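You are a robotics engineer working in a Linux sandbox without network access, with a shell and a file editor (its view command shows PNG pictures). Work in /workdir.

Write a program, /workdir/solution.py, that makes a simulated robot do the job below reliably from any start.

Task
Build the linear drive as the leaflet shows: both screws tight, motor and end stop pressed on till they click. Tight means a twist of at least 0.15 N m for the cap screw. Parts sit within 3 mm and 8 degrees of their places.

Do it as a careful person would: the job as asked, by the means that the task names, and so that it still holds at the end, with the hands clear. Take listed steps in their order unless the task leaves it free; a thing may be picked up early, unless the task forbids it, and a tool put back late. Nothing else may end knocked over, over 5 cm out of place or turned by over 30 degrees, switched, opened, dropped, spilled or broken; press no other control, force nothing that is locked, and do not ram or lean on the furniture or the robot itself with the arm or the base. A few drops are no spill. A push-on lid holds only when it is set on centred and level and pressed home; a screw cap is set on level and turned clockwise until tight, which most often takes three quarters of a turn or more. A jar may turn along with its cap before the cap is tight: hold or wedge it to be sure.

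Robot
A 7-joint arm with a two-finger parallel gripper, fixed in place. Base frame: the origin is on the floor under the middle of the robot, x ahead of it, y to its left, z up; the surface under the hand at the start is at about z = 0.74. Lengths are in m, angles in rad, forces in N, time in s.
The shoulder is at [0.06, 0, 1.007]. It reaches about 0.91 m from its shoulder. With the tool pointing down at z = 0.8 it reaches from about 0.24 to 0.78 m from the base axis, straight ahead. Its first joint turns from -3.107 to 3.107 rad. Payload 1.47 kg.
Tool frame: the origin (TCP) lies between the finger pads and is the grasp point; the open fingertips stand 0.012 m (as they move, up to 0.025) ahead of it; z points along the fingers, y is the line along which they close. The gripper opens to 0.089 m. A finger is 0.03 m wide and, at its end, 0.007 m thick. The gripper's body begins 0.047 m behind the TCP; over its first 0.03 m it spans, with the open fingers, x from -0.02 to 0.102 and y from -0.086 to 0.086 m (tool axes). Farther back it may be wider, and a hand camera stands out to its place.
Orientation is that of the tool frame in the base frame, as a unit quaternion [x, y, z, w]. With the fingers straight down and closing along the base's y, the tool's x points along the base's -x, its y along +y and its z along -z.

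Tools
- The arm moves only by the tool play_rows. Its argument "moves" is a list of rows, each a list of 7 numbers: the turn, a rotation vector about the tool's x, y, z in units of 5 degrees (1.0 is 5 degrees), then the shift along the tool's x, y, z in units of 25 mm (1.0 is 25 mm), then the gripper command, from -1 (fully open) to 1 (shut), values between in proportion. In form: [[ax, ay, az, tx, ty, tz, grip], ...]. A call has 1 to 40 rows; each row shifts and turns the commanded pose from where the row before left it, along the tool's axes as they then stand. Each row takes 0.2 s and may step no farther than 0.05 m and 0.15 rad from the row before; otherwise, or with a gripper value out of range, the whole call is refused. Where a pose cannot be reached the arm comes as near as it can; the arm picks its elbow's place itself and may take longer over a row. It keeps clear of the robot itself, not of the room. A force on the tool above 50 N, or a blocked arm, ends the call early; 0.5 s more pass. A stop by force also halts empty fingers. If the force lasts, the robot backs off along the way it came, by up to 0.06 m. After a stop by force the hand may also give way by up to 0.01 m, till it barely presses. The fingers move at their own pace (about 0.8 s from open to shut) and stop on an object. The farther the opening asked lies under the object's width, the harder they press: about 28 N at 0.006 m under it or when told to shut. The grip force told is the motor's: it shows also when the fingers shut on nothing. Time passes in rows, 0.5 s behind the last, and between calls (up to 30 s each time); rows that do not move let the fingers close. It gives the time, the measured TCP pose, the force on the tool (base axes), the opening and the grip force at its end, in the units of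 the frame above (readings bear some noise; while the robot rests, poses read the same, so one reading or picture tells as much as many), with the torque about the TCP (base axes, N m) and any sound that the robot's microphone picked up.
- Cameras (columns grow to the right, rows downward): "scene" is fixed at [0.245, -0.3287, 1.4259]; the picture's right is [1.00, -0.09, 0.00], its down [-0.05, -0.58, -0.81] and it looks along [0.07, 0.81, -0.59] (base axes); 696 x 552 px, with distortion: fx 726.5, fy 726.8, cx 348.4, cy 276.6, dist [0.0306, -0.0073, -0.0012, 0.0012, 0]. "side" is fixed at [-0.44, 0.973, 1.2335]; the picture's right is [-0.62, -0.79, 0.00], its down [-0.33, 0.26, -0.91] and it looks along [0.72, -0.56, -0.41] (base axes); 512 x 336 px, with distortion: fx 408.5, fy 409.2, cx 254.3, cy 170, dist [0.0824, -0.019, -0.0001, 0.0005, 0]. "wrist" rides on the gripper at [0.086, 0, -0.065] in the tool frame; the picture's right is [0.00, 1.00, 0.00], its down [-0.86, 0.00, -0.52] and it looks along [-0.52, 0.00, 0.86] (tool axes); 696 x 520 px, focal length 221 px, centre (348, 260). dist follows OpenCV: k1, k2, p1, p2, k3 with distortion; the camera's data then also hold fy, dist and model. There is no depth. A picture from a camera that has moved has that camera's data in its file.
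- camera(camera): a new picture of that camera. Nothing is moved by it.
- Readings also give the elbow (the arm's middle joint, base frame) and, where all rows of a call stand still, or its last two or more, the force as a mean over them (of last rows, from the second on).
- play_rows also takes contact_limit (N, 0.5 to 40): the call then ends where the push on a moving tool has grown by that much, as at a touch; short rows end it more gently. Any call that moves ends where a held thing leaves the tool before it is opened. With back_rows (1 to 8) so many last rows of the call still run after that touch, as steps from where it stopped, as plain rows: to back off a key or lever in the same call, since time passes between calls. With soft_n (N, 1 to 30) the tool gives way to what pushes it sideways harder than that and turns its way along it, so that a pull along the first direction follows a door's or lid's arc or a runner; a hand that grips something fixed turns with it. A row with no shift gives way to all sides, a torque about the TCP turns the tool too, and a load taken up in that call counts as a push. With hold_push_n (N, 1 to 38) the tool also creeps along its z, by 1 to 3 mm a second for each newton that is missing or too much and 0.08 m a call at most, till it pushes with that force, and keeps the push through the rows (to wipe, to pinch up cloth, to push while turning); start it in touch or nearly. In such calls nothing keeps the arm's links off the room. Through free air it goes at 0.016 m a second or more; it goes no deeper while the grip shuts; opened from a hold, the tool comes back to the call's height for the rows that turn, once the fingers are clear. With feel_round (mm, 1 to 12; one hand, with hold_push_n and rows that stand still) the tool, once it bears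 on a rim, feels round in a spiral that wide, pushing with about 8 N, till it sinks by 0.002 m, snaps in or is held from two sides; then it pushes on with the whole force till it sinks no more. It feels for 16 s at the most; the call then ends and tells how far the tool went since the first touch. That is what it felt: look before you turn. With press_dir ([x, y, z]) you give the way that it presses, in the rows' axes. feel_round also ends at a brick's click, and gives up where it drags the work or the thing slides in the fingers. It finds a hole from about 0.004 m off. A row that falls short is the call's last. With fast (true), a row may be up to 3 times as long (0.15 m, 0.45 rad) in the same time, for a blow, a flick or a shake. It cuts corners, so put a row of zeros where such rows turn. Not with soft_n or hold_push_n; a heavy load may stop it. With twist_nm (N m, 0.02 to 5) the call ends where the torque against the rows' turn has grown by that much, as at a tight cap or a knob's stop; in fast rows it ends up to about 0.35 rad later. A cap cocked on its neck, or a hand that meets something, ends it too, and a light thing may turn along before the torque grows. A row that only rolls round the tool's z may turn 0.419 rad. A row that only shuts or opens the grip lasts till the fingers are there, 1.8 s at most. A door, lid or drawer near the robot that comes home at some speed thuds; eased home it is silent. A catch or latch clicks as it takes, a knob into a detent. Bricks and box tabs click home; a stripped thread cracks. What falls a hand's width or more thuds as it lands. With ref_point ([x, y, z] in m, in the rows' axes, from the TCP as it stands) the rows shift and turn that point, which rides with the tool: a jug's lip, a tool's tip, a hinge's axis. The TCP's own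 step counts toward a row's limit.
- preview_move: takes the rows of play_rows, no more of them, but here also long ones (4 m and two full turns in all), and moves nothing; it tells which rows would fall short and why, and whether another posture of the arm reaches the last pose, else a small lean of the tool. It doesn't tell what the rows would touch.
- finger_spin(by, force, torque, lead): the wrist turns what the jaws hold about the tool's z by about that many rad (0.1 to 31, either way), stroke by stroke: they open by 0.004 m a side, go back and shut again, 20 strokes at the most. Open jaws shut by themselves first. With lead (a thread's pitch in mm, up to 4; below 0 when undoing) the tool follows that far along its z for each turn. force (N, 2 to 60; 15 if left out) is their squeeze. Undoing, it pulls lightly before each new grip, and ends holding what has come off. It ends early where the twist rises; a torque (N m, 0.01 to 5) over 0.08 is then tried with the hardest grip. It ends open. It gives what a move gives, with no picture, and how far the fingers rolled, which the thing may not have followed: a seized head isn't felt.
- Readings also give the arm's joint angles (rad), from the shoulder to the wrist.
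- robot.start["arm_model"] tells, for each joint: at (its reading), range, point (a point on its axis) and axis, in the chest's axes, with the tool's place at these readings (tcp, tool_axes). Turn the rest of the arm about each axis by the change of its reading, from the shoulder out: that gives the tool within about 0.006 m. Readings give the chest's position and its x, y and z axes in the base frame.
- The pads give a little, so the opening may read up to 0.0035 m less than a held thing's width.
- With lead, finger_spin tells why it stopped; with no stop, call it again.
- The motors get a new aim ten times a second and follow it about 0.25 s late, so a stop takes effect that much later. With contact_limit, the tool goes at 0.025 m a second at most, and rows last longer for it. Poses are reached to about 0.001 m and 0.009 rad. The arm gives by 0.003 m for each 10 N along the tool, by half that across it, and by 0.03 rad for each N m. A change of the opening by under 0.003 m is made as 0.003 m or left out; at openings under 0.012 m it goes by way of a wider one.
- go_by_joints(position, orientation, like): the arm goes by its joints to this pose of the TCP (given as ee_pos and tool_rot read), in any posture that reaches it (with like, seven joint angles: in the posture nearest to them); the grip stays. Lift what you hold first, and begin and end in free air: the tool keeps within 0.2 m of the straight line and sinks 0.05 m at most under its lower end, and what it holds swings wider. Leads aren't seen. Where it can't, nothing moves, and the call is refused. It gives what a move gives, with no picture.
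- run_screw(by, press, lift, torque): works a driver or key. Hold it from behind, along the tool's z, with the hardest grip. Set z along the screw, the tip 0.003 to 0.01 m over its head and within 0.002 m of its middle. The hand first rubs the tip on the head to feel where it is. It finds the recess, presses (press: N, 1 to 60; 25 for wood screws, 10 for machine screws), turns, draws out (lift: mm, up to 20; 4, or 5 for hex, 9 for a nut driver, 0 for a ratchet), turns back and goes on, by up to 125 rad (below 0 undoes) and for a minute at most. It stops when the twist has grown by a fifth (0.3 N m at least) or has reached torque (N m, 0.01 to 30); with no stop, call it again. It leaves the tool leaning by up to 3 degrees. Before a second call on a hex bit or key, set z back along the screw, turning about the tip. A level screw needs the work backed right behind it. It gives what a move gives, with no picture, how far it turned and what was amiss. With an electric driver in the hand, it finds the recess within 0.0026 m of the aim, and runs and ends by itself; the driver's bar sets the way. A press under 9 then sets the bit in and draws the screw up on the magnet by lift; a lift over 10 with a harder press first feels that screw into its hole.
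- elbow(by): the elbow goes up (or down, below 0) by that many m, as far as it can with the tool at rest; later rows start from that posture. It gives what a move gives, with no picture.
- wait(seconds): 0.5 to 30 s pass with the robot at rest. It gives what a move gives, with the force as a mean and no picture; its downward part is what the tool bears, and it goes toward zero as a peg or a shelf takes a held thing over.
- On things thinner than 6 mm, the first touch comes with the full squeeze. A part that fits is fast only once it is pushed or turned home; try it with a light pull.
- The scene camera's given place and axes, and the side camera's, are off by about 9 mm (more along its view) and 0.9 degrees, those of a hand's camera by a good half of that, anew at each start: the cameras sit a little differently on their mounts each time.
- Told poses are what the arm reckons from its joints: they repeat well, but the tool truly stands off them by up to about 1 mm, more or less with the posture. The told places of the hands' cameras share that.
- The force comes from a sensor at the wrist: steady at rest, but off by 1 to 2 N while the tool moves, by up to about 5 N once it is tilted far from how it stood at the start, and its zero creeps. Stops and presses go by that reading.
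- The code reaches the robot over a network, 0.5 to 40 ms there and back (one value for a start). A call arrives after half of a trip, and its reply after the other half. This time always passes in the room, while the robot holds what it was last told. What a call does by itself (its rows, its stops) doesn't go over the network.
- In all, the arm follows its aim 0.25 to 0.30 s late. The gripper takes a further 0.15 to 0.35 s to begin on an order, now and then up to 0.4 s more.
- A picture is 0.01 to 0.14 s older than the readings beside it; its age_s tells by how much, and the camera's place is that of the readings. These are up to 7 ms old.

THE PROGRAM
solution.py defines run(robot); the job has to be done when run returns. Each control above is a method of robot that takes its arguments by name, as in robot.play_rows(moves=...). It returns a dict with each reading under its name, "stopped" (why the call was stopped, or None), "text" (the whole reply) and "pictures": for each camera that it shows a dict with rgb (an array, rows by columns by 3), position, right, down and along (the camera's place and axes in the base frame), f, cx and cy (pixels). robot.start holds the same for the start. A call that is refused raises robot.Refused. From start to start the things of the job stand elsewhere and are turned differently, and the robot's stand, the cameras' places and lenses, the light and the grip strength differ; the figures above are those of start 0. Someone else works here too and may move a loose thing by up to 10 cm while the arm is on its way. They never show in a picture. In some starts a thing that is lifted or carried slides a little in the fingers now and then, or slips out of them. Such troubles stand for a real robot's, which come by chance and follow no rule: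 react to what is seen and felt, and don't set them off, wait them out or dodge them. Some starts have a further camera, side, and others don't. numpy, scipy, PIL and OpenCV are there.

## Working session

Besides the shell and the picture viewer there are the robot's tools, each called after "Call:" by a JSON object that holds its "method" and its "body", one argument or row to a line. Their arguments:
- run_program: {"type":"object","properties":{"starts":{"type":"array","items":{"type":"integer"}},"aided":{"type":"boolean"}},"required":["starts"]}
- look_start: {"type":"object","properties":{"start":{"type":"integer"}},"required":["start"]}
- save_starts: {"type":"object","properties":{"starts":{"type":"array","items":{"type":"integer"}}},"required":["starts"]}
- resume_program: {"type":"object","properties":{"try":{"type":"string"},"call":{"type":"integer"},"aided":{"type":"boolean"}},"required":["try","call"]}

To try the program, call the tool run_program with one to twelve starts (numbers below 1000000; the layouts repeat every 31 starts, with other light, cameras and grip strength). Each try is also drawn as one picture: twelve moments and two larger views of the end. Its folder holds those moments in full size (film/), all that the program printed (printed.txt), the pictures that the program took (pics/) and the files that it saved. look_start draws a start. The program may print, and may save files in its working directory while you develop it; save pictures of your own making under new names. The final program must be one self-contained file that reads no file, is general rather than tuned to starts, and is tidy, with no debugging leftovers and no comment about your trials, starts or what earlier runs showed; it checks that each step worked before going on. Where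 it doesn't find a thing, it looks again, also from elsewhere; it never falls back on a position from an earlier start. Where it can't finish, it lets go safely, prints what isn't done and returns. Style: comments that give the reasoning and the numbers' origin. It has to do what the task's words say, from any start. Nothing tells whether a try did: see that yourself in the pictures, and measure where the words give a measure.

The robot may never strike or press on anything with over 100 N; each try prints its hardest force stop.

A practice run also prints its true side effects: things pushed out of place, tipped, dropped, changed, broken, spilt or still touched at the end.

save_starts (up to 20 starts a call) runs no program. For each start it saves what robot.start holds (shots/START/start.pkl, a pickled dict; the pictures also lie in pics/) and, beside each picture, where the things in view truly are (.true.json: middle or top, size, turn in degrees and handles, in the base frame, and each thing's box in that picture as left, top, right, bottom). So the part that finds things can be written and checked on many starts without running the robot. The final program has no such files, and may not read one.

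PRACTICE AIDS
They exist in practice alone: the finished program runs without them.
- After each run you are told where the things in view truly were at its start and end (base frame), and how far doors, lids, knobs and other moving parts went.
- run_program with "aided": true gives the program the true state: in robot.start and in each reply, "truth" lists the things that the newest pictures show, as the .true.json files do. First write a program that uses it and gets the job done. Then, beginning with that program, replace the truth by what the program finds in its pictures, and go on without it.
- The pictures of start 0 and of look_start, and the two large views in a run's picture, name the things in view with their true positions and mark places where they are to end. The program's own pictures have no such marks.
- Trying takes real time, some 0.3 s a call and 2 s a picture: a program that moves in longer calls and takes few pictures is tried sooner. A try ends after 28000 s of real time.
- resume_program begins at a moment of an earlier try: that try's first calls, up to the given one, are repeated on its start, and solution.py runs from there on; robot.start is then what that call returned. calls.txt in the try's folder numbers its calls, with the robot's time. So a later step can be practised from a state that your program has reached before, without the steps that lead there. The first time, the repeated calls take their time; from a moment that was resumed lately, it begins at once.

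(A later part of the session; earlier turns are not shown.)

Call:
{"method": "run_program", "body": {
  "starts": [217,218,219,220,221,229,231,237,241,246,205,211],
  "aided": true
}}

```text
start 217: the program ran to its end; ended at 1222 s after 786 calls; force stops 0; side effects: none; picture: runs/040_start217/film.png
truly, at the start (base frame, m): small black ball bearing middle [0.001, 0.637, 0.745], turned -68.0 degrees; white gear wheel middle [0.156, 0.513, 0.751], turned -1.0 degrees; brass pinion middle [0.182, 0.39, 0.752], turned -76.0 degrees; short threaded spindle middle [0.495, 0.41, 0.835], turned -45.0 degrees; blue housing cover middle [0.13, 0.697, 0.748], turned -103.0 degrees; large orange ball bearing middle [0.077, 0.569, 0.746], turned -134.0 degrees; red buffer ring middle [0.274, 0.251, 0.745], turned 35.0 degrees; bronze half nut middle [0.097, 0.397, 0.753], turned 125.0 degrees; bronze half nut middle [0.269, 0.409, 0.753], turned -129.0 degrees; green nut carriage middle [0.576, 0.434, 0.757], turned -151.0 degrees; cap screw middle [0.384, 0.613, 0.75], turned 138.0 degrees; cap screw middle [0.509, 0.488, 0.75], turned -147.0 degrees; yellow end stop middle [0.641, 0.4, 0.749], turned -142.0 degrees; black motor middle [0.448, 0.499, 0.778], turned 179.0 degrees; gear housing middle [0.339, 0.481, 0.77], turned -45.0 degrees
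truly, at the end (base frame, m): small black ball bearing middle [0.325, 0.496, 0.756], turned -128.0 degrees; white gear wheel middle [0.325, 0.496, 0.773], turned -27.0 degrees; brass pinion middle [0.363, 0.458, 0.774], turned -65.0 degrees; short threaded spindle middle [0.325, 0.496, 0.841], turned -24.0 degrees; blue housing cover middle [0.34, 0.481, 0.795], turned -45.0 degrees; large orange ball bearing middle [0.325, 0.496, 0.802], turned -164.0 degrees; red buffer ring middle [0.326, 0.496, 0.813], turned 94.0 degrees; bronze half nut middle [0.331, 0.501, 0.831], turned 44.0 degrees; bronze half nut middle [0.32, 0.491, 0.831], turned -135.0 degrees; green nut carriage middle [0.325, 0.496, 0.835], turned -33.0 degrees; cap screw middle [0.273, 0.496, 0.789], turned 110.0 degrees; cap screw middle [0.407, 0.467, 0.789], turned 174.0 degrees; yellow end stop middle [0.325, 0.496, 0.928], turned -82.0 degrees; black motor middle [0.363, 0.458, 0.815], turned -135.0 degrees; gear housing middle [0.34, 0.481, 0.77], turned -45.0 degrees; tee handled hex key middle [0.494, 0.275, 0.798], turned -46.0 degrees
The linear drive is built.

start 218: the program ran to its end; ended at 1196 s after 769 calls; force stops 0; side effects: none; picture: runs/040_start218/film.png
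truly, at the start (base frame, m): small black ball bearing middle [0.301, 0.362, 0.745], turned 133.0 degrees; white gear wheel middle [0.202, 0.411, 0.751], turned -31.0 degrees; brass pinion middle [0.301, 0.572, 0.752], turned 8.0 degrees; short threaded spindle middle [0.566, 0.41, 0.835], turned -45.0 degrees; blue housing cover middle [0.191, 0.639, 0.748], turned -21.0 degrees; large orange ball bearing middle [0.067, 0.517, 0.746], turned 3.0 degrees; red buffer ring middle [0.547, 0.527, 0.745], turned -109.0 degrees; bronze half nut middle [0.233, 0.501, 0.753], turned -139.0 degrees; bronze half nut middle [0.691, 0.351, 0.753], turned -177.0 degrees; green nut carriage middle [0.406, 0.28, 0.757], turned -77.0 degrees; cap screw middle [0.385, 0.339, 0.75], turned -90.0 degrees; cap screw middle [0.284, 0.288, 0.75], turned -61.0 degrees; yellow end stop middle [0.643, 0.203, 0.749], turned 143.0 degrees; black motor middle [0.601, 0.478, 0.778], turned -135.0 degrees; tee handled hex key middle [0.566, 0.276, 0.798], turned -45.0 degrees
truly, at the end (base frame, m): small black ball bearing middle [0.396, 0.495, 0.756], turned 163.0 degrees; white gear wheel middle [0.396, 0.495, 0.773], turned -8.0 degrees; brass pinion middle [0.434, 0.458, 0.774], turned -1.0 degrees; short threaded spindle middle [0.396, 0.496, 0.841], turned -5.0 degrees; blue housing cover middle [0.41, 0.481, 0.795], turned -45.0 degrees; large orange ball bearing middle [0.396, 0.496, 0.802], turned 4.0 degrees; red buffer ring middle [0.397, 0.496, 0.813], turned -124.0 degrees; bronze half nut middle [0.402, 0.501, 0.831], turned 41.0 degrees; green nut carriage middle [0.397, 0.496, 0.835], turned -46.0 degrees; cap screw middle [0.478, 0.466, 0.789], turned -143.0 degrees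; cap screw middle [0.344, 0.495, 0.789], turned -48.0 degrees; yellow end stop middle [0.396, 0.496, 0.928], turned -157.0 degrees; black motor middle [0.434, 0.458, 0.815], turned -105.0 degrees; gear housing middle [0.41, 0.481, 0.77], turned -45.0 degrees; tee handled hex key middle [0.566, 0.276, 0.798], turned -45.0 degrees; leaflet middle [0.528, 0.757, 0.873], turned -43.0 degrees
The linear drive is built.

start 219: the program ran to its end; ended at 1605 s after 1006 calls; force stops 0; side effects: none; picture: runs/040_start219/film.png
truly, at the start (base frame, m): small black ball bearing middle [0.094, 0.425, 0.745], turned -161.0 degrees; white gear wheel middle [0.029, 0.672, 0.751], turned -147.0 degrees; brass pinion middle [0.313, 0.637, 0.752], turned -100.0 degrees; short threaded spindle middle [0.495, 0.41, 0.835], turned -45.0 degrees; blue housing cover middle [0.188, 0.684, 0.748], turned 143.0 degrees; large orange ball bearing middle [-0.018, 0.539, 0.746], turned -46.0 degrees; red buffer ring middle [0.175, 0.514, 0.745], turned -156.0 degrees; bronze half nut middle [0.189, 0.418, 0.753], turned -90.0 degrees; bronze half nut middle [0.378, 0.155, 0.753], turned -30.0 degrees; green nut carriage middle [0.434, 0.342, 0.757], turned 33.0 degrees; cap screw middle [0.322, 0.369, 0.75], turned 32.0 degrees; cap screw middle [0.259, 0.25, 0.75], turned 23.0 degrees; yellow end stop middle [0.532, 0.206, 0.749], turned -77.0 degrees; black motor middle [0.373, 0.3, 0.778], turned -163.0 degrees; gear housing middle [0.339, 0.481, 0.77], turned -45.0 degrees; tee handled hex key middle [0.495, 0.276, 0.798], turned -45.0 degrees
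truly, at the end (base frame, m): small black ball bearing middle [0.325, 0.496, 0.756], turned -31.0 degrees; white gear wheel middle [0.325, 0.496, 0.773], turned -150.0 degrees; brass pinion middle [0.362, 0.458, 0.774], turned -107.0 degrees; short threaded spindle middle [0.326, 0.497, 0.842], turned -31.0 degrees; blue housing cover middle [0.339, 0.481, 0.795], turned -45.0 degrees; large orange ball bearing middle [0.325, 0.496, 0.802], turned -62.0 degrees; red buffer ring middle [0.325, 0.496, 0.813], turned -156.0 degrees; bronze half nut middle [0.331, 0.502, 0.831], turned 45.0 degrees; bronze half nut middle [0.32, 0.49, 0.831], turned -134.0 degrees; green nut carriage middle [0.326, 0.496, 0.835], turned 134.0 degrees; cap screw middle [0.407, 0.467, 0.789], turned -6.0 degrees; cap screw middle [0.273, 0.496, 0.789], turned 70.0 degrees; yellow end stop middle [0.327, 0.498, 0.929], turned -64.0 degrees; black motor middle [0.363, 0.458, 0.815], turned -178.0 degrees; gear housing middle [0.339, 0.481, 0.77], turned -45.0 degrees; tee handled hex key middle [0.494, 0.276, 0.798], turned -45.0 degrees
Trying again: a part has slipped out of the fingers.
Trying again: a part has slipped out of the fingers.
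Trying again: the fingers did not close on the black bearing.
Trying again: a part has slipped out of the fingers.
Trying again: a part has slipped out of the fingers.
The linear drive is built.

start 220: the program ran to its end; ended at 1366 s after 916 calls; force stops 0; side effects: none; picture: runs/040_start220/film.png
truly, at the start (base frame, m): small black ball bearing middle [0.425, 0.203, 0.745], turned -124.0 degrees; white gear wheel middle [0.121, 0.593, 0.751], turned 140.0 degrees; brass pinion middle [0.239, 0.476, 0.752], turned 145.0 degrees; short threaded spindle middle [0.566, 0.339, 0.835], turned -45.0 degrees; blue housing cover middle [0.331, 0.612, 0.748], turned 142.0 degrees; large orange ball bearing middle [0.171, 0.434, 0.746], turned 8.0 degrees; red buffer ring middle [0.126, 0.377, 0.745], turned 35.0 degrees; bronze half nut middle [0.318, 0.287, 0.753], turned -129.0 degrees; bronze half nut middle [0.289, 0.387, 0.753], turned 108.0 degrees; green nut carriage middle [0.242, 0.335, 0.757], turned -127.0 degrees; cap screw middle [0.329, 0.164, 0.75], turned 169.0 degrees; cap screw middle [0.452, 0.051, 0.75], turned -74.0 degrees; yellow end stop middle [0.416, 0.291, 0.749], turned 150.0 degrees; black motor middle [0.449, 0.131, 0.778], turned -40.0 degrees; gear housing middle [0.41, 0.41, 0.77], turned -45.0 degrees
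truly, at the end (base frame, m): small black ball bearing middle [0.396, 0.425, 0.756], turned -81.0 degrees; white gear wheel middle [0.396, 0.425, 0.773], turned 124.0 degrees; brass pinion middle [0.433, 0.387, 0.774], turned 116.0 degrees; short threaded spindle middle [0.396, 0.425, 0.842], turned -57.0 degrees; blue housing cover middle [0.41, 0.411, 0.795], turned -45.0 degrees; large orange ball bearing middle [0.396, 0.425, 0.802], turned 37.0 degrees; red buffer ring middle [0.396, 0.425, 0.813], turned 34.0 degrees; bronze half nut middle [0.391, 0.42, 0.831], turned -136.0 degrees; bronze half nut middle [0.402, 0.431, 0.831], turned 43.0 degrees; green nut carriage middle [0.396, 0.426, 0.835], turned 133.0 degrees; cap screw middle [0.344, 0.425, 0.789], turned -108.0 degrees; cap screw middle [0.477, 0.395, 0.789], turned -52.0 degrees; yellow end stop middle [0.396, 0.426, 0.929], turned 150.0 degrees; black motor middle [0.433, 0.387, 0.815], turned -10.0 degrees; gear housing middle [0.41, 0.41, 0.77], turned -45.0 degrees; tee handled hex key middle [0.567, 0.205, 0.798], turned -45.0 degrees
Trying again: the key has slid in the fingers or misses the screw, which is not tight.
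The linear drive is built.

start 221: the program ran to its end; ended at 1506 s after 1006 calls; force stops 0; side effects: none; picture: runs/040_start221/film.png
truly, at the start (base frame, m): small black ball bearing middle [0.094, 0.563, 0.745], turned 106.0 degrees; white gear wheel middle [0.138, 0.682, 0.751], turned 80.0 degrees; brass pinion middle [0.277, 0.297, 0.752], turned 120.0 degrees; short threaded spindle middle [0.566, 0.41, 0.835], turned -45.0 degrees; blue housing cover middle [0.293, 0.689, 0.748], turned -45.0 degrees; large orange ball bearing middle [0.115, 0.465, 0.746], turned 75.0 degrees; red buffer ring middle [0.4, 0.224, 0.745], turned 16.0 degrees; bronze half nut middle [0.419, 0.611, 0.753], turned 5.0 degrees; bronze half nut middle [0.345, 0.309, 0.753], turned 146.0 degrees; green nut carriage middle [0.691, 0.309, 0.757], turned 16.0 degrees; cap screw middle [0.478, 0.313, 0.75], turned -165.0 degrees; cap screw middle [0.338, 0.378, 0.75], turned -139.0 degrees; yellow end stop middle [0.636, 0.48, 0.749], turned 41.0 degrees; black motor middle [0.7, 0.214, 0.778], turned -125.0 degrees; tee handled hex key middle [0.566, 0.276, 0.798], turned -45.0 degrees; gear housing middle [0.41, 0.481, 0.77], turned -45.0 degrees
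truly, at the end (base frame, m): small black ball bearing middle [0.396, 0.495, 0.756], turned 90.0 degrees; white gear wheel middle [0.396, 0.495, 0.773], turned 46.0 degrees; brass pinion middle [0.434, 0.457, 0.774], turned 168.0 degrees; short threaded spindle middle [0.396, 0.496, 0.841], turned -15.0 degrees; blue housing cover middle [0.41, 0.481, 0.795], turned -45.0 degrees; large orange ball bearing middle [0.396, 0.495, 0.802], turned 74.0 degrees; red buffer ring middle [0.396, 0.495, 0.813], turned 75.0 degrees; bronze half nut middle [0.391, 0.49, 0.831], turned -133.0 degrees; bronze half nut middle [0.402, 0.501, 0.831], turned 45.0 degrees; green nut carriage middle [0.397, 0.496, 0.835], turned 138.0 degrees; cap screw middle [0.344, 0.495, 0.789], turned -147.0 degrees; cap screw middle [0.477, 0.466, 0.789], turned -161.0 degrees; yellow end stop middle [0.397, 0.496, 0.928], turned 25.0 degrees; black motor middle [0.433, 0.457, 0.815], turned -65.0 degrees; gear housing middle [0.41, 0.481, 0.77], turned -45.0 degrees; tee handled hex key middle [0.565, 0.276, 0.798], turned -45.0 degrees
Trying again: the key has slid in the fingers or misses the screw, which is not tight.
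The linear drive is built.

start 229: the program ran to its end; ended at 657 s after 578 calls; force stops 0; side effects: none; picture: runs/040_start229/film.png
truly, at the start (base frame, m): small black ball bearing middle [0.02, 0.475, 0.745], turned -14.0 degrees; white gear wheel middle [0.01, 0.639, 0.751], turned 175.0 degrees; brass pinion middle [0.236, 0.67, 0.752], turned 16.0 degrees; short threaded spindle middle [0.46, 0.445, 0.835], turned -45.0 degrees; blue housing cover middle [0.17, 0.758, 0.748], turned 44.0 degrees; large orange ball bearing middle [0.134, 0.623, 0.746], turned -72.0 degrees; red buffer ring middle [0.208, 0.283, 0.745], turned 77.0 degrees; bronze half nut middle [0.29, 0.269, 0.753], turned -40.0 degrees; bronze half nut middle [0.261, 0.354, 0.753], turned 174.0 degrees; green nut carriage middle [0.207, 0.395, 0.757], turned 75.0 degrees; cap screw middle [0.564, 0.528, 0.75], turned 47.0 degrees; cap screw middle [0.589, 0.577, 0.75], turned -18.0 degrees; yellow end stop middle [0.367, 0.193, 0.749], turned -66.0 degrees; black motor middle [0.49, 0.175, 0.778], turned -108.0 degrees; tee handled hex key middle [0.46, 0.311, 0.798], turned -45.0 degrees; gear housing middle [0.304, 0.516, 0.77], turned -45.0 degrees
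truly, at the end (base frame, m): small black ball bearing middle [0.29, 0.53, 0.756], turned -16.0 degrees; white gear wheel middle [0.291, 0.53, 0.773], turned 94.0 degrees; brass pinion middle [0.327, 0.493, 0.774], turned 46.0 degrees; short threaded spindle middle [0.426, 0.541, 0.75], turned 2.0 degrees; blue housing cover middle [0.17, 0.758, 0.748], turned 44.0 degrees; large orange ball bearing middle [0.134, 0.623, 0.746], turned -72.0 degrees; red buffer ring middle [0.208, 0.283, 0.745], turned 77.0 degrees; bronze half nut middle [0.29, 0.269, 0.753], turned -40.0 degrees; bronze half nut middle [0.261, 0.354, 0.753], turned 174.0 degrees; green nut carriage middle [0.207, 0.395, 0.757], turned 75.0 degrees; cap screw middle [0.564, 0.528, 0.75], turned 47.0 degrees; cap screw middle [0.589, 0.577, 0.75], turned -18.0 degrees; yellow end stop middle [0.367, 0.193, 0.749], turned -66.0 degrees; black motor middle [0.49, 0.175, 0.778], turned -108.0 degrees; tee handled hex key middle [0.46, 0.311, 0.798], turned -45.0 degrees; gear housing middle [0.304, 0.516, 0.77], turned -45.0 degrees
Trying again: the spindle won't go home.
Trying again: the arm has fallen short.
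Trying again: the arm has fallen short.
Trying again: the arm has fallen short.
Trying again: the arm has fallen short.
Trying again: the arm has fallen short.
Trying again: the arm has fallen short.
Trying again: the arm has fallen short.
Trying again: the spindle won't go home.
Trying again: the arm has fallen short.
Trying again: the arm has fallen short.
Trying again: the arm has fallen short.
Trying again: the arm has fallen short.
Trying again: the arm has fallen short.
Trying again: the arm has fallen short.
Trying again: the arm has fallen short.
Trying again: the arm has fallen short.
Trying again: the arm has fallen short.
Trying again: the arm has fallen short.
Trying again: the arm has fallen short.
Trying again: the arm has fallen short.
Trying again: the arm has fallen short.
Trying again: the arm has fallen short.
Trying again: the arm has fallen short.
Stopped: the arm has fallen short. Not done: the spindle, the cover, setting in the screws, tightening the screws, the orange bearing, the ring, the half nuts, the carriage, the motor, the end stop.

start 231: the program ran to its end; ended at 1740 s after 1078 calls; force stops 0; side effects: none; picture: runs/040_start231/film.png
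truly, at the start (base frame, m): small black ball bearing middle [0.17, 0.508, 0.745], turned -135.0 degrees; white gear wheel middle [0.072, 0.678, 0.751], turned -76.0 degrees; brass pinion middle [0.479, 0.614, 0.752], turned 167.0 degrees; short threaded spindle middle [0.46, 0.516, 0.835], turned -45.0 degrees; blue housing cover middle [0.153, 0.809, 0.748], turned -66.0 degrees; large orange ball bearing middle [0.0, 0.577, 0.746], turned -48.0 degrees; red buffer ring middle [0.311, 0.396, 0.745], turned 90.0 degrees; bronze half nut middle [0.138, 0.565, 0.753], turned -162.0 degrees; bronze half nut middle [0.411, 0.675, 0.753], turned -11.0 degrees; green nut carriage middle [0.14, 0.424, 0.757], turned -127.0 degrees; cap screw middle [0.424, 0.264, 0.75], turned -134.0 degrees; cap screw middle [0.195, 0.471, 0.75], turned -143.0 degrees; yellow end stop middle [0.301, 0.306, 0.749], turned 173.0 degrees; black motor middle [0.279, 0.488, 0.778], turned -179.0 degrees; tee handled hex key middle [0.46, 0.382, 0.798], turned -45.0 degrees; gear housing middle [0.304, 0.587, 0.77], turned -45.0 degrees
truly, at the end (base frame, m): small black ball bearing middle [0.29, 0.602, 0.756], turned -119.0 degrees; white gear wheel middle [0.29, 0.602, 0.773], turned -104.0 degrees; brass pinion middle [0.327, 0.564, 0.774], turned -120.0 degrees; short threaded spindle middle [0.29, 0.602, 0.841], turned -44.0 degrees; blue housing cover middle [0.304, 0.588, 0.795], turned -45.0 degrees; large orange ball bearing middle [0.29, 0.602, 0.802], turned -98.0 degrees; red buffer ring middle [0.29, 0.602, 0.813], turned 90.0 degrees; bronze half nut middle [0.295, 0.608, 0.831], turned 46.0 degrees; bronze half nut middle [0.285, 0.597, 0.831], turned -132.0 degrees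; green nut carriage middle [0.29, 0.603, 0.835], turned 135.0 degrees; cap screw middle [0.238, 0.602, 0.789], turned -171.0 degrees; cap screw middle [0.371, 0.573, 0.789], turned -134.0 degrees; yellow end stop middle [0.291, 0.603, 0.928], turned -96.0 degrees; black motor middle [0.327, 0.564, 0.815], turned -165.0 degrees; gear housing middle [0.304, 0.588, 0.77], turned -45.0 degrees; tee handled hex key middle [0.459, 0.381, 0.798], turned -45.0 degrees
Trying again: the cover is not where it was.
Trying again: a part has slipped out of the fingers.
Trying again: the key has slid in the fingers or misses the screw, which is not tight.
Trying again: a part has slipped out of the fingers.
The linear drive is built.

start 237: the program ran to its end; ended at 1651 s after 1049 calls; force stops 0; side effects: none; picture: runs/040_start237/film.png
truly, at the start (base frame, m): small black ball bearing middle [0.468, 0.593, 0.745], turned 131.0 degrees; white gear wheel middle [0.142, 0.606, 0.751], turned 4.0 degrees; brass pinion middle [0.227, 0.68, 0.752], turned -178.0 degrees; short threaded spindle middle [0.53, 0.445, 0.835], turned -45.0 degrees; blue housing cover middle [0.202, 0.807, 0.748], turned 41.0 degrees; large orange ball bearing middle [0.251, 0.442, 0.746], turned 36.0 degrees; red buffer ring middle [0.203, 0.51, 0.745], turned -128.0 degrees; bronze half nut middle [0.577, 0.162, 0.753], turned -85.0 degrees; bronze half nut middle [0.641, 0.377, 0.753], turned 113.0 degrees; green nut carriage middle [0.16, 0.419, 0.757], turned 80.0 degrees; cap screw middle [0.269, 0.351, 0.75], turned -36.0 degrees; cap screw middle [0.44, 0.379, 0.75], turned -170.0 degrees; yellow end stop middle [0.337, 0.276, 0.749], turned 161.0 degrees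; black motor middle [0.666, 0.323, 0.778], turned -171.0 degrees; gear housing middle [0.375, 0.516, 0.77], turned -45.0 degrees; tee handled hex key middle [0.53, 0.311, 0.798], turned -45.0 degrees
truly, at the end (base frame, m): small black ball bearing middle [0.361, 0.531, 0.756], turned 160.0 degrees; white gear wheel middle [0.361, 0.531, 0.773], turned -32.0 degrees; brass pinion middle [0.398, 0.493, 0.774], turned 143.0 degrees; short threaded spindle middle [0.361, 0.531, 0.841], turned -35.0 degrees; blue housing cover middle [0.375, 0.516, 0.795], turned -45.0 degrees; large orange ball bearing middle [0.361, 0.531, 0.802], turned 22.0 degrees; red buffer ring middle [0.361, 0.531, 0.813], turned -128.0 degrees; bronze half nut middle [0.367, 0.536, 0.831], turned 43.0 degrees; bronze half nut middle [0.356, 0.526, 0.831], turned -137.0 degrees; green nut carriage middle [0.361, 0.531, 0.835], turned 135.0 degrees; cap screw middle [0.308, 0.531, 0.789], turned -23.0 degrees; cap screw middle [0.442, 0.501, 0.789], turned -178.0 degrees; yellow end stop middle [0.361, 0.531, 0.928], turned -124.0 degrees; black motor middle [0.398, 0.493, 0.815], turned -127.0 degrees; gear housing middle [0.375, 0.516, 0.77], turned -45.0 degrees; tee handled hex key middle [0.532, 0.309, 0.798], turned -45.0 degrees
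Trying again: the fingers met something on their way to the half nut.
The linear drive is built.

start 241: the program ran to its end; ended at 1660 s after 1059 calls; force stops 0; side effects: none; picture: runs/040_start241/film.png
truly, at the start (base frame, m): small black ball bearing middle [0.569, 0.478, 0.745], turned 71.0 degrees; white gear wheel middle [0.217, 0.564, 0.751], turned 41.0 degrees; brass pinion middle [0.104, 0.467, 0.752], turned 178.0 degrees; short threaded spindle middle [0.601, 0.375, 0.835], turned -45.0 degrees; blue housing cover middle [0.349, 0.645, 0.748], turned 109.0 degrees; large orange ball bearing middle [0.247, 0.719, 0.746], turned 151.0 degrees; red buffer ring middle [0.337, 0.275, 0.745], turned -166.0 degrees; bronze half nut middle [0.421, 0.349, 0.753], turned 6.0 degrees; bronze half nut middle [0.718, 0.396, 0.753], turned 4.0 degrees; green nut carriage middle [0.463, 0.223, 0.757], turned -37.0 degrees; cap screw middle [0.536, 0.158, 0.75], turned 102.0 degrees; cap screw middle [0.298, 0.336, 0.75], turned -84.0 degrees; yellow end stop middle [0.448, 0.13, 0.749], turned 86.0 degrees; black motor middle [0.504, 0.077, 0.778], turned -127.0 degrees; gear housing middle [0.445, 0.445, 0.77], turned -45.0 degrees
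truly, at the end (base frame, m): small black ball bearing middle [0.431, 0.46, 0.756], turned 101.0 degrees; white gear wheel middle [0.431, 0.46, 0.773], turned 40.0 degrees; brass pinion middle [0.469, 0.423, 0.774], turned 108.0 degrees; short threaded spindle middle [0.431, 0.461, 0.842], turned -19.0 degrees; blue housing cover middle [0.445, 0.446, 0.795], turned -45.0 degrees; large orange ball bearing middle [0.432, 0.46, 0.802], turned 171.0 degrees; red buffer ring middle [0.432, 0.46, 0.813], turned 163.0 degrees; bronze half nut middle [0.437, 0.466, 0.831], turned 42.0 degrees; bronze half nut middle [0.426, 0.455, 0.831], turned -137.0 degrees; green nut carriage middle [0.432, 0.461, 0.835], turned -50.0 degrees; cap screw middle [0.513, 0.431, 0.789], turned 137.0 degrees; cap screw middle [0.379, 0.46, 0.789], turned -52.0 degrees; yellow end stop middle [0.431, 0.462, 0.929], turned 70.0 degrees; black motor middle [0.469, 0.423, 0.815], turned -112.0 degrees; gear housing middle [0.445, 0.446, 0.77], turned -45.0 degrees; leaflet middle [0.621, 0.649, 0.873], turned -46.0 degrees
Trying again: the key has slid in the fingers or misses the screw, which is not tight.
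Trying again: the key has slid in the fingers or misses the screw, which is not tight.
Trying again: the orange bearing has been moved.
The linear drive is built.

start 246: the program ran to its end; ended at 1720 s after 1062 calls; force stops 0; side effects: none; picture: runs/040_start246/film.png
truly, at the start (base frame, m): small black ball bearing middle [0.685, 0.238, 0.745], turned -39.0 degrees; white gear wheel middle [0.448, 0.354, 0.751], turned -41.0 degrees; brass pinion middle [0.352, 0.083, 0.752], turned -31.0 degrees; short threaded spindle middle [0.59, -0.01, 0.835], turned -90.0 degrees; blue housing cover middle [0.642, 0.484, 0.748], turned 82.0 degrees; large orange ball bearing middle [0.412, 0.482, 0.746], turned -143.0 degrees; red buffer ring middle [0.593, 0.313, 0.745], turned 35.0 degrees; bronze half nut middle [0.542, 0.007, 0.753], turned 43.0 degrees; bronze half nut middle [0.755, 0.036, 0.753], turned 12.0 degrees; green nut carriage middle [0.659, 0.048, 0.757], turned 65.0 degrees; cap screw middle [0.742, -0.138, 0.75], turned 135.0 degrees; cap screw middle [0.379, -0.165, 0.75], turned -123.0 degrees; yellow end stop middle [0.714, 0.118, 0.749], turned 109.0 degrees; black motor middle [0.455, 0.042, 0.778], turned -81.0 degrees; tee handled hex key middle [0.495, -0.105, 0.798], turned -90.0 degrees; gear housing middle [0.53, 0.15, 0.77], turned -90.0 degrees
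truly, at the end (base frame, m): small black ball bearing middle [0.53, 0.171, 0.756], turned 6.0 degrees; white gear wheel middle [0.53, 0.171, 0.773], turned -52.0 degrees; brass pinion middle [0.53, 0.118, 0.774], turned -27.0 degrees; short threaded spindle middle [0.531, 0.171, 0.842], turned -51.0 degrees; blue housing cover middle [0.53, 0.15, 0.795], turned -90.0 degrees; large orange ball bearing middle [0.53, 0.171, 0.802], turned -142.0 degrees; red buffer ring middle [0.53, 0.171, 0.813], turned 50.0 degrees; bronze half nut middle [0.523, 0.171, 0.831], turned 176.0 degrees; bronze half nut middle [0.538, 0.17, 0.831], turned -4.0 degrees; green nut carriage middle [0.531, 0.171, 0.835], turned 91.0 degrees; cap screw middle [0.493, 0.208, 0.789], turned 117.0 degrees; cap screw middle [0.567, 0.092, 0.789], turned -71.0 degrees; yellow end stop middle [0.532, 0.171, 0.929], turned 80.0 degrees; black motor middle [0.53, 0.117, 0.815], turned -66.0 degrees; gear housing middle [0.53, 0.15, 0.77], turned -90.0 degrees; tee handled hex key middle [0.494, -0.106, 0.798], turned -87.0 degrees
Trying again: a part has slipped out of the fingers.
Trying again: a part has slipped out of the fingers.
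Trying again: there is no free way for the hand.
Trying again: there is no free way for the hand.
The linear drive is built.

start 205: the program ran to its end; ended at 1469 s after 943 calls; force stops 0; side effects: none; picture: runs/040_start205/film.png
truly, at the start (base frame, m): small black ball bearing middle [0.447, 0.515, 0.745], turned -68.0 degrees; white gear wheel middle [0.606, 0.483, 0.751], turned -105.0 degrees; brass pinion middle [0.46, 0.206, 0.752], turned 48.0 degrees; short threaded spindle middle [0.69, 0.04, 0.835], turned -90.0 degrees; blue housing cover middle [0.754, 0.405, 0.748], turned -86.0 degrees; large orange ball bearing middle [0.585, 0.369, 0.746], turned -172.0 degrees; red buffer ring middle [0.489, 0.082, 0.745], turned -171.0 degrees; bronze half nut middle [0.44, -0.086, 0.753], turned 40.0 degrees; bronze half nut middle [0.453, -0.157, 0.753], turned -152.0 degrees; green nut carriage middle [0.538, 0.276, 0.757], turned 14.0 degrees; cap screw middle [0.416, 0.137, 0.75], turned -132.0 degrees; cap screw middle [0.539, -0.154, 0.75], turned -16.0 degrees; yellow end stop middle [0.775, 0.17, 0.749], turned 164.0 degrees; black motor middle [0.428, 0.001, 0.778], turned -8.0 degrees; gear housing middle [0.63, 0.2, 0.77], turned -90.0 degrees
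truly, at the end (base frame, m): small black ball bearing middle [0.631, 0.22, 0.756], turned -83.0 degrees; white gear wheel middle [0.631, 0.22, 0.773], turned -145.0 degrees; brass pinion middle [0.631, 0.167, 0.774], turned 6.0 degrees; short threaded spindle middle [0.632, 0.221, 0.842], turned -87.0 degrees; blue housing cover middle [0.63, 0.2, 0.795], turned -90.0 degrees; large orange ball bearing middle [0.631, 0.22, 0.802], turned 173.0 degrees; red buffer ring middle [0.631, 0.22, 0.813], turned 158.0 degrees; bronze half nut middle [0.623, 0.22, 0.831], turned -179.0 degrees; bronze half nut middle [0.639, 0.221, 0.831], turned 1.0 degrees; green nut carriage middle [0.631, 0.22, 0.835], turned 90.0 degrees; cap screw middle [0.593, 0.257, 0.789], turned -121.0 degrees; cap screw middle [0.667, 0.142, 0.789], turned 22.0 degrees; yellow end stop middle [0.633, 0.222, 0.929], turned 149.0 degrees; black motor middle [0.63, 0.167, 0.815], turned -24.0 degrees; gear housing middle [0.63, 0.2, 0.77], turned -90.0 degrees; tee handled hex key middle [0.594, -0.055, 0.798], turned -90.0 degrees
Trying again: the fingers did not close on the pinion.
Trying again: a part has slipped out of the fingers.
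Trying again: a part has slipped out of the fingers.
Trying again: a part has slipped out of the fingers.
The linear drive is built.

start 211: the program ran to its end; ended at 1518 s after 964 calls; force stops 0; side effects: none; picture: runs/040_start211/film.png
truly, at the start (base frame, m): small black ball bearing middle [0.339, 0.636, 0.745], turned 77.0 degrees; white gear wheel middle [-0.002, 0.593, 0.751], turned 166.0 degrees; brass pinion middle [0.273, 0.378, 0.752], turned -77.0 degrees; short threaded spindle middle [0.495, 0.41, 0.835], turned -45.0 degrees; blue housing cover middle [0.16, 0.744, 0.748], turned -127.0 degrees; large orange ball bearing middle [0.478, 0.508, 0.746], turned 34.0 degrees; red buffer ring middle [0.063, 0.668, 0.745], turned -5.0 degrees; bronze half nut middle [0.178, 0.552, 0.753], turned 102.0 degrees; bronze half nut middle [0.439, 0.366, 0.753], turned 38.0 degrees; green nut carriage middle [0.091, 0.415, 0.757], turned -89.0 degrees; cap screw middle [0.566, 0.537, 0.75], turned -74.0 degrees; cap screw middle [0.312, 0.297, 0.75], turned 143.0 degrees; yellow end stop middle [0.293, 0.679, 0.749], turned -172.0 degrees; black motor middle [0.336, 0.242, 0.778], turned 159.0 degrees
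truly, at the end (base frame, m): small black ball bearing middle [0.325, 0.496, 0.756], turned 47.0 degrees; white gear wheel middle [0.325, 0.496, 0.773], turned 133.0 degrees; brass pinion middle [0.362, 0.458, 0.774], turned -83.0 degrees; short threaded spindle middle [0.325, 0.496, 0.842], turned -49.0 degrees; blue housing cover middle [0.339, 0.482, 0.795], turned -45.0 degrees; large orange ball bearing middle [0.325, 0.496, 0.802], turned 65.0 degrees; red buffer ring middle [0.325, 0.496, 0.813], turned 4.0 degrees; bronze half nut middle [0.33, 0.502, 0.831], turned 46.0 degrees; bronze half nut middle [0.32, 0.491, 0.831], turned -135.0 degrees; green nut carriage middle [0.325, 0.497, 0.835], turned -44.0 degrees; cap screw middle [0.273, 0.496, 0.789], turned -109.0 degrees; cap screw middle [0.407, 0.466, 0.789], turned 161.0 degrees; yellow end stop middle [0.325, 0.496, 0.929], turned 143.0 degrees; black motor middle [0.362, 0.458, 0.815], turned -29.0 degrees; gear housing middle [0.339, 0.481, 0.77], turned -45.0 degrees; tee handled hex key middle [0.495, 0.276, 0.798], turned -45.0 degrees
Trying again: a part has slipped out of the fingers.
Trying again: a part has slipped out of the fingers.
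Trying again: a part has slipped out of the fingers.
Trying again: a part has slipped out of the fingers.
The linear drive is built.
```

```bash
cd /workdir && ls runs | tail -15 && wc -l src/*.py
```

```text
039_start213
039_start214
039_start216
040_start205
040_start211
040_start217
040_start218
040_start219
040_start220
040_start221
040_start229
040_start231
040_start237
040_start241
040_start246
    84 src/a_base.py
   130 src/b_arm.py
   238 src/c_shapes.py
   492 src/d_vision.py
   334 src/e_bench.py
   415 src/f_work.py
   337 src/g_job.py
  2030 total
```

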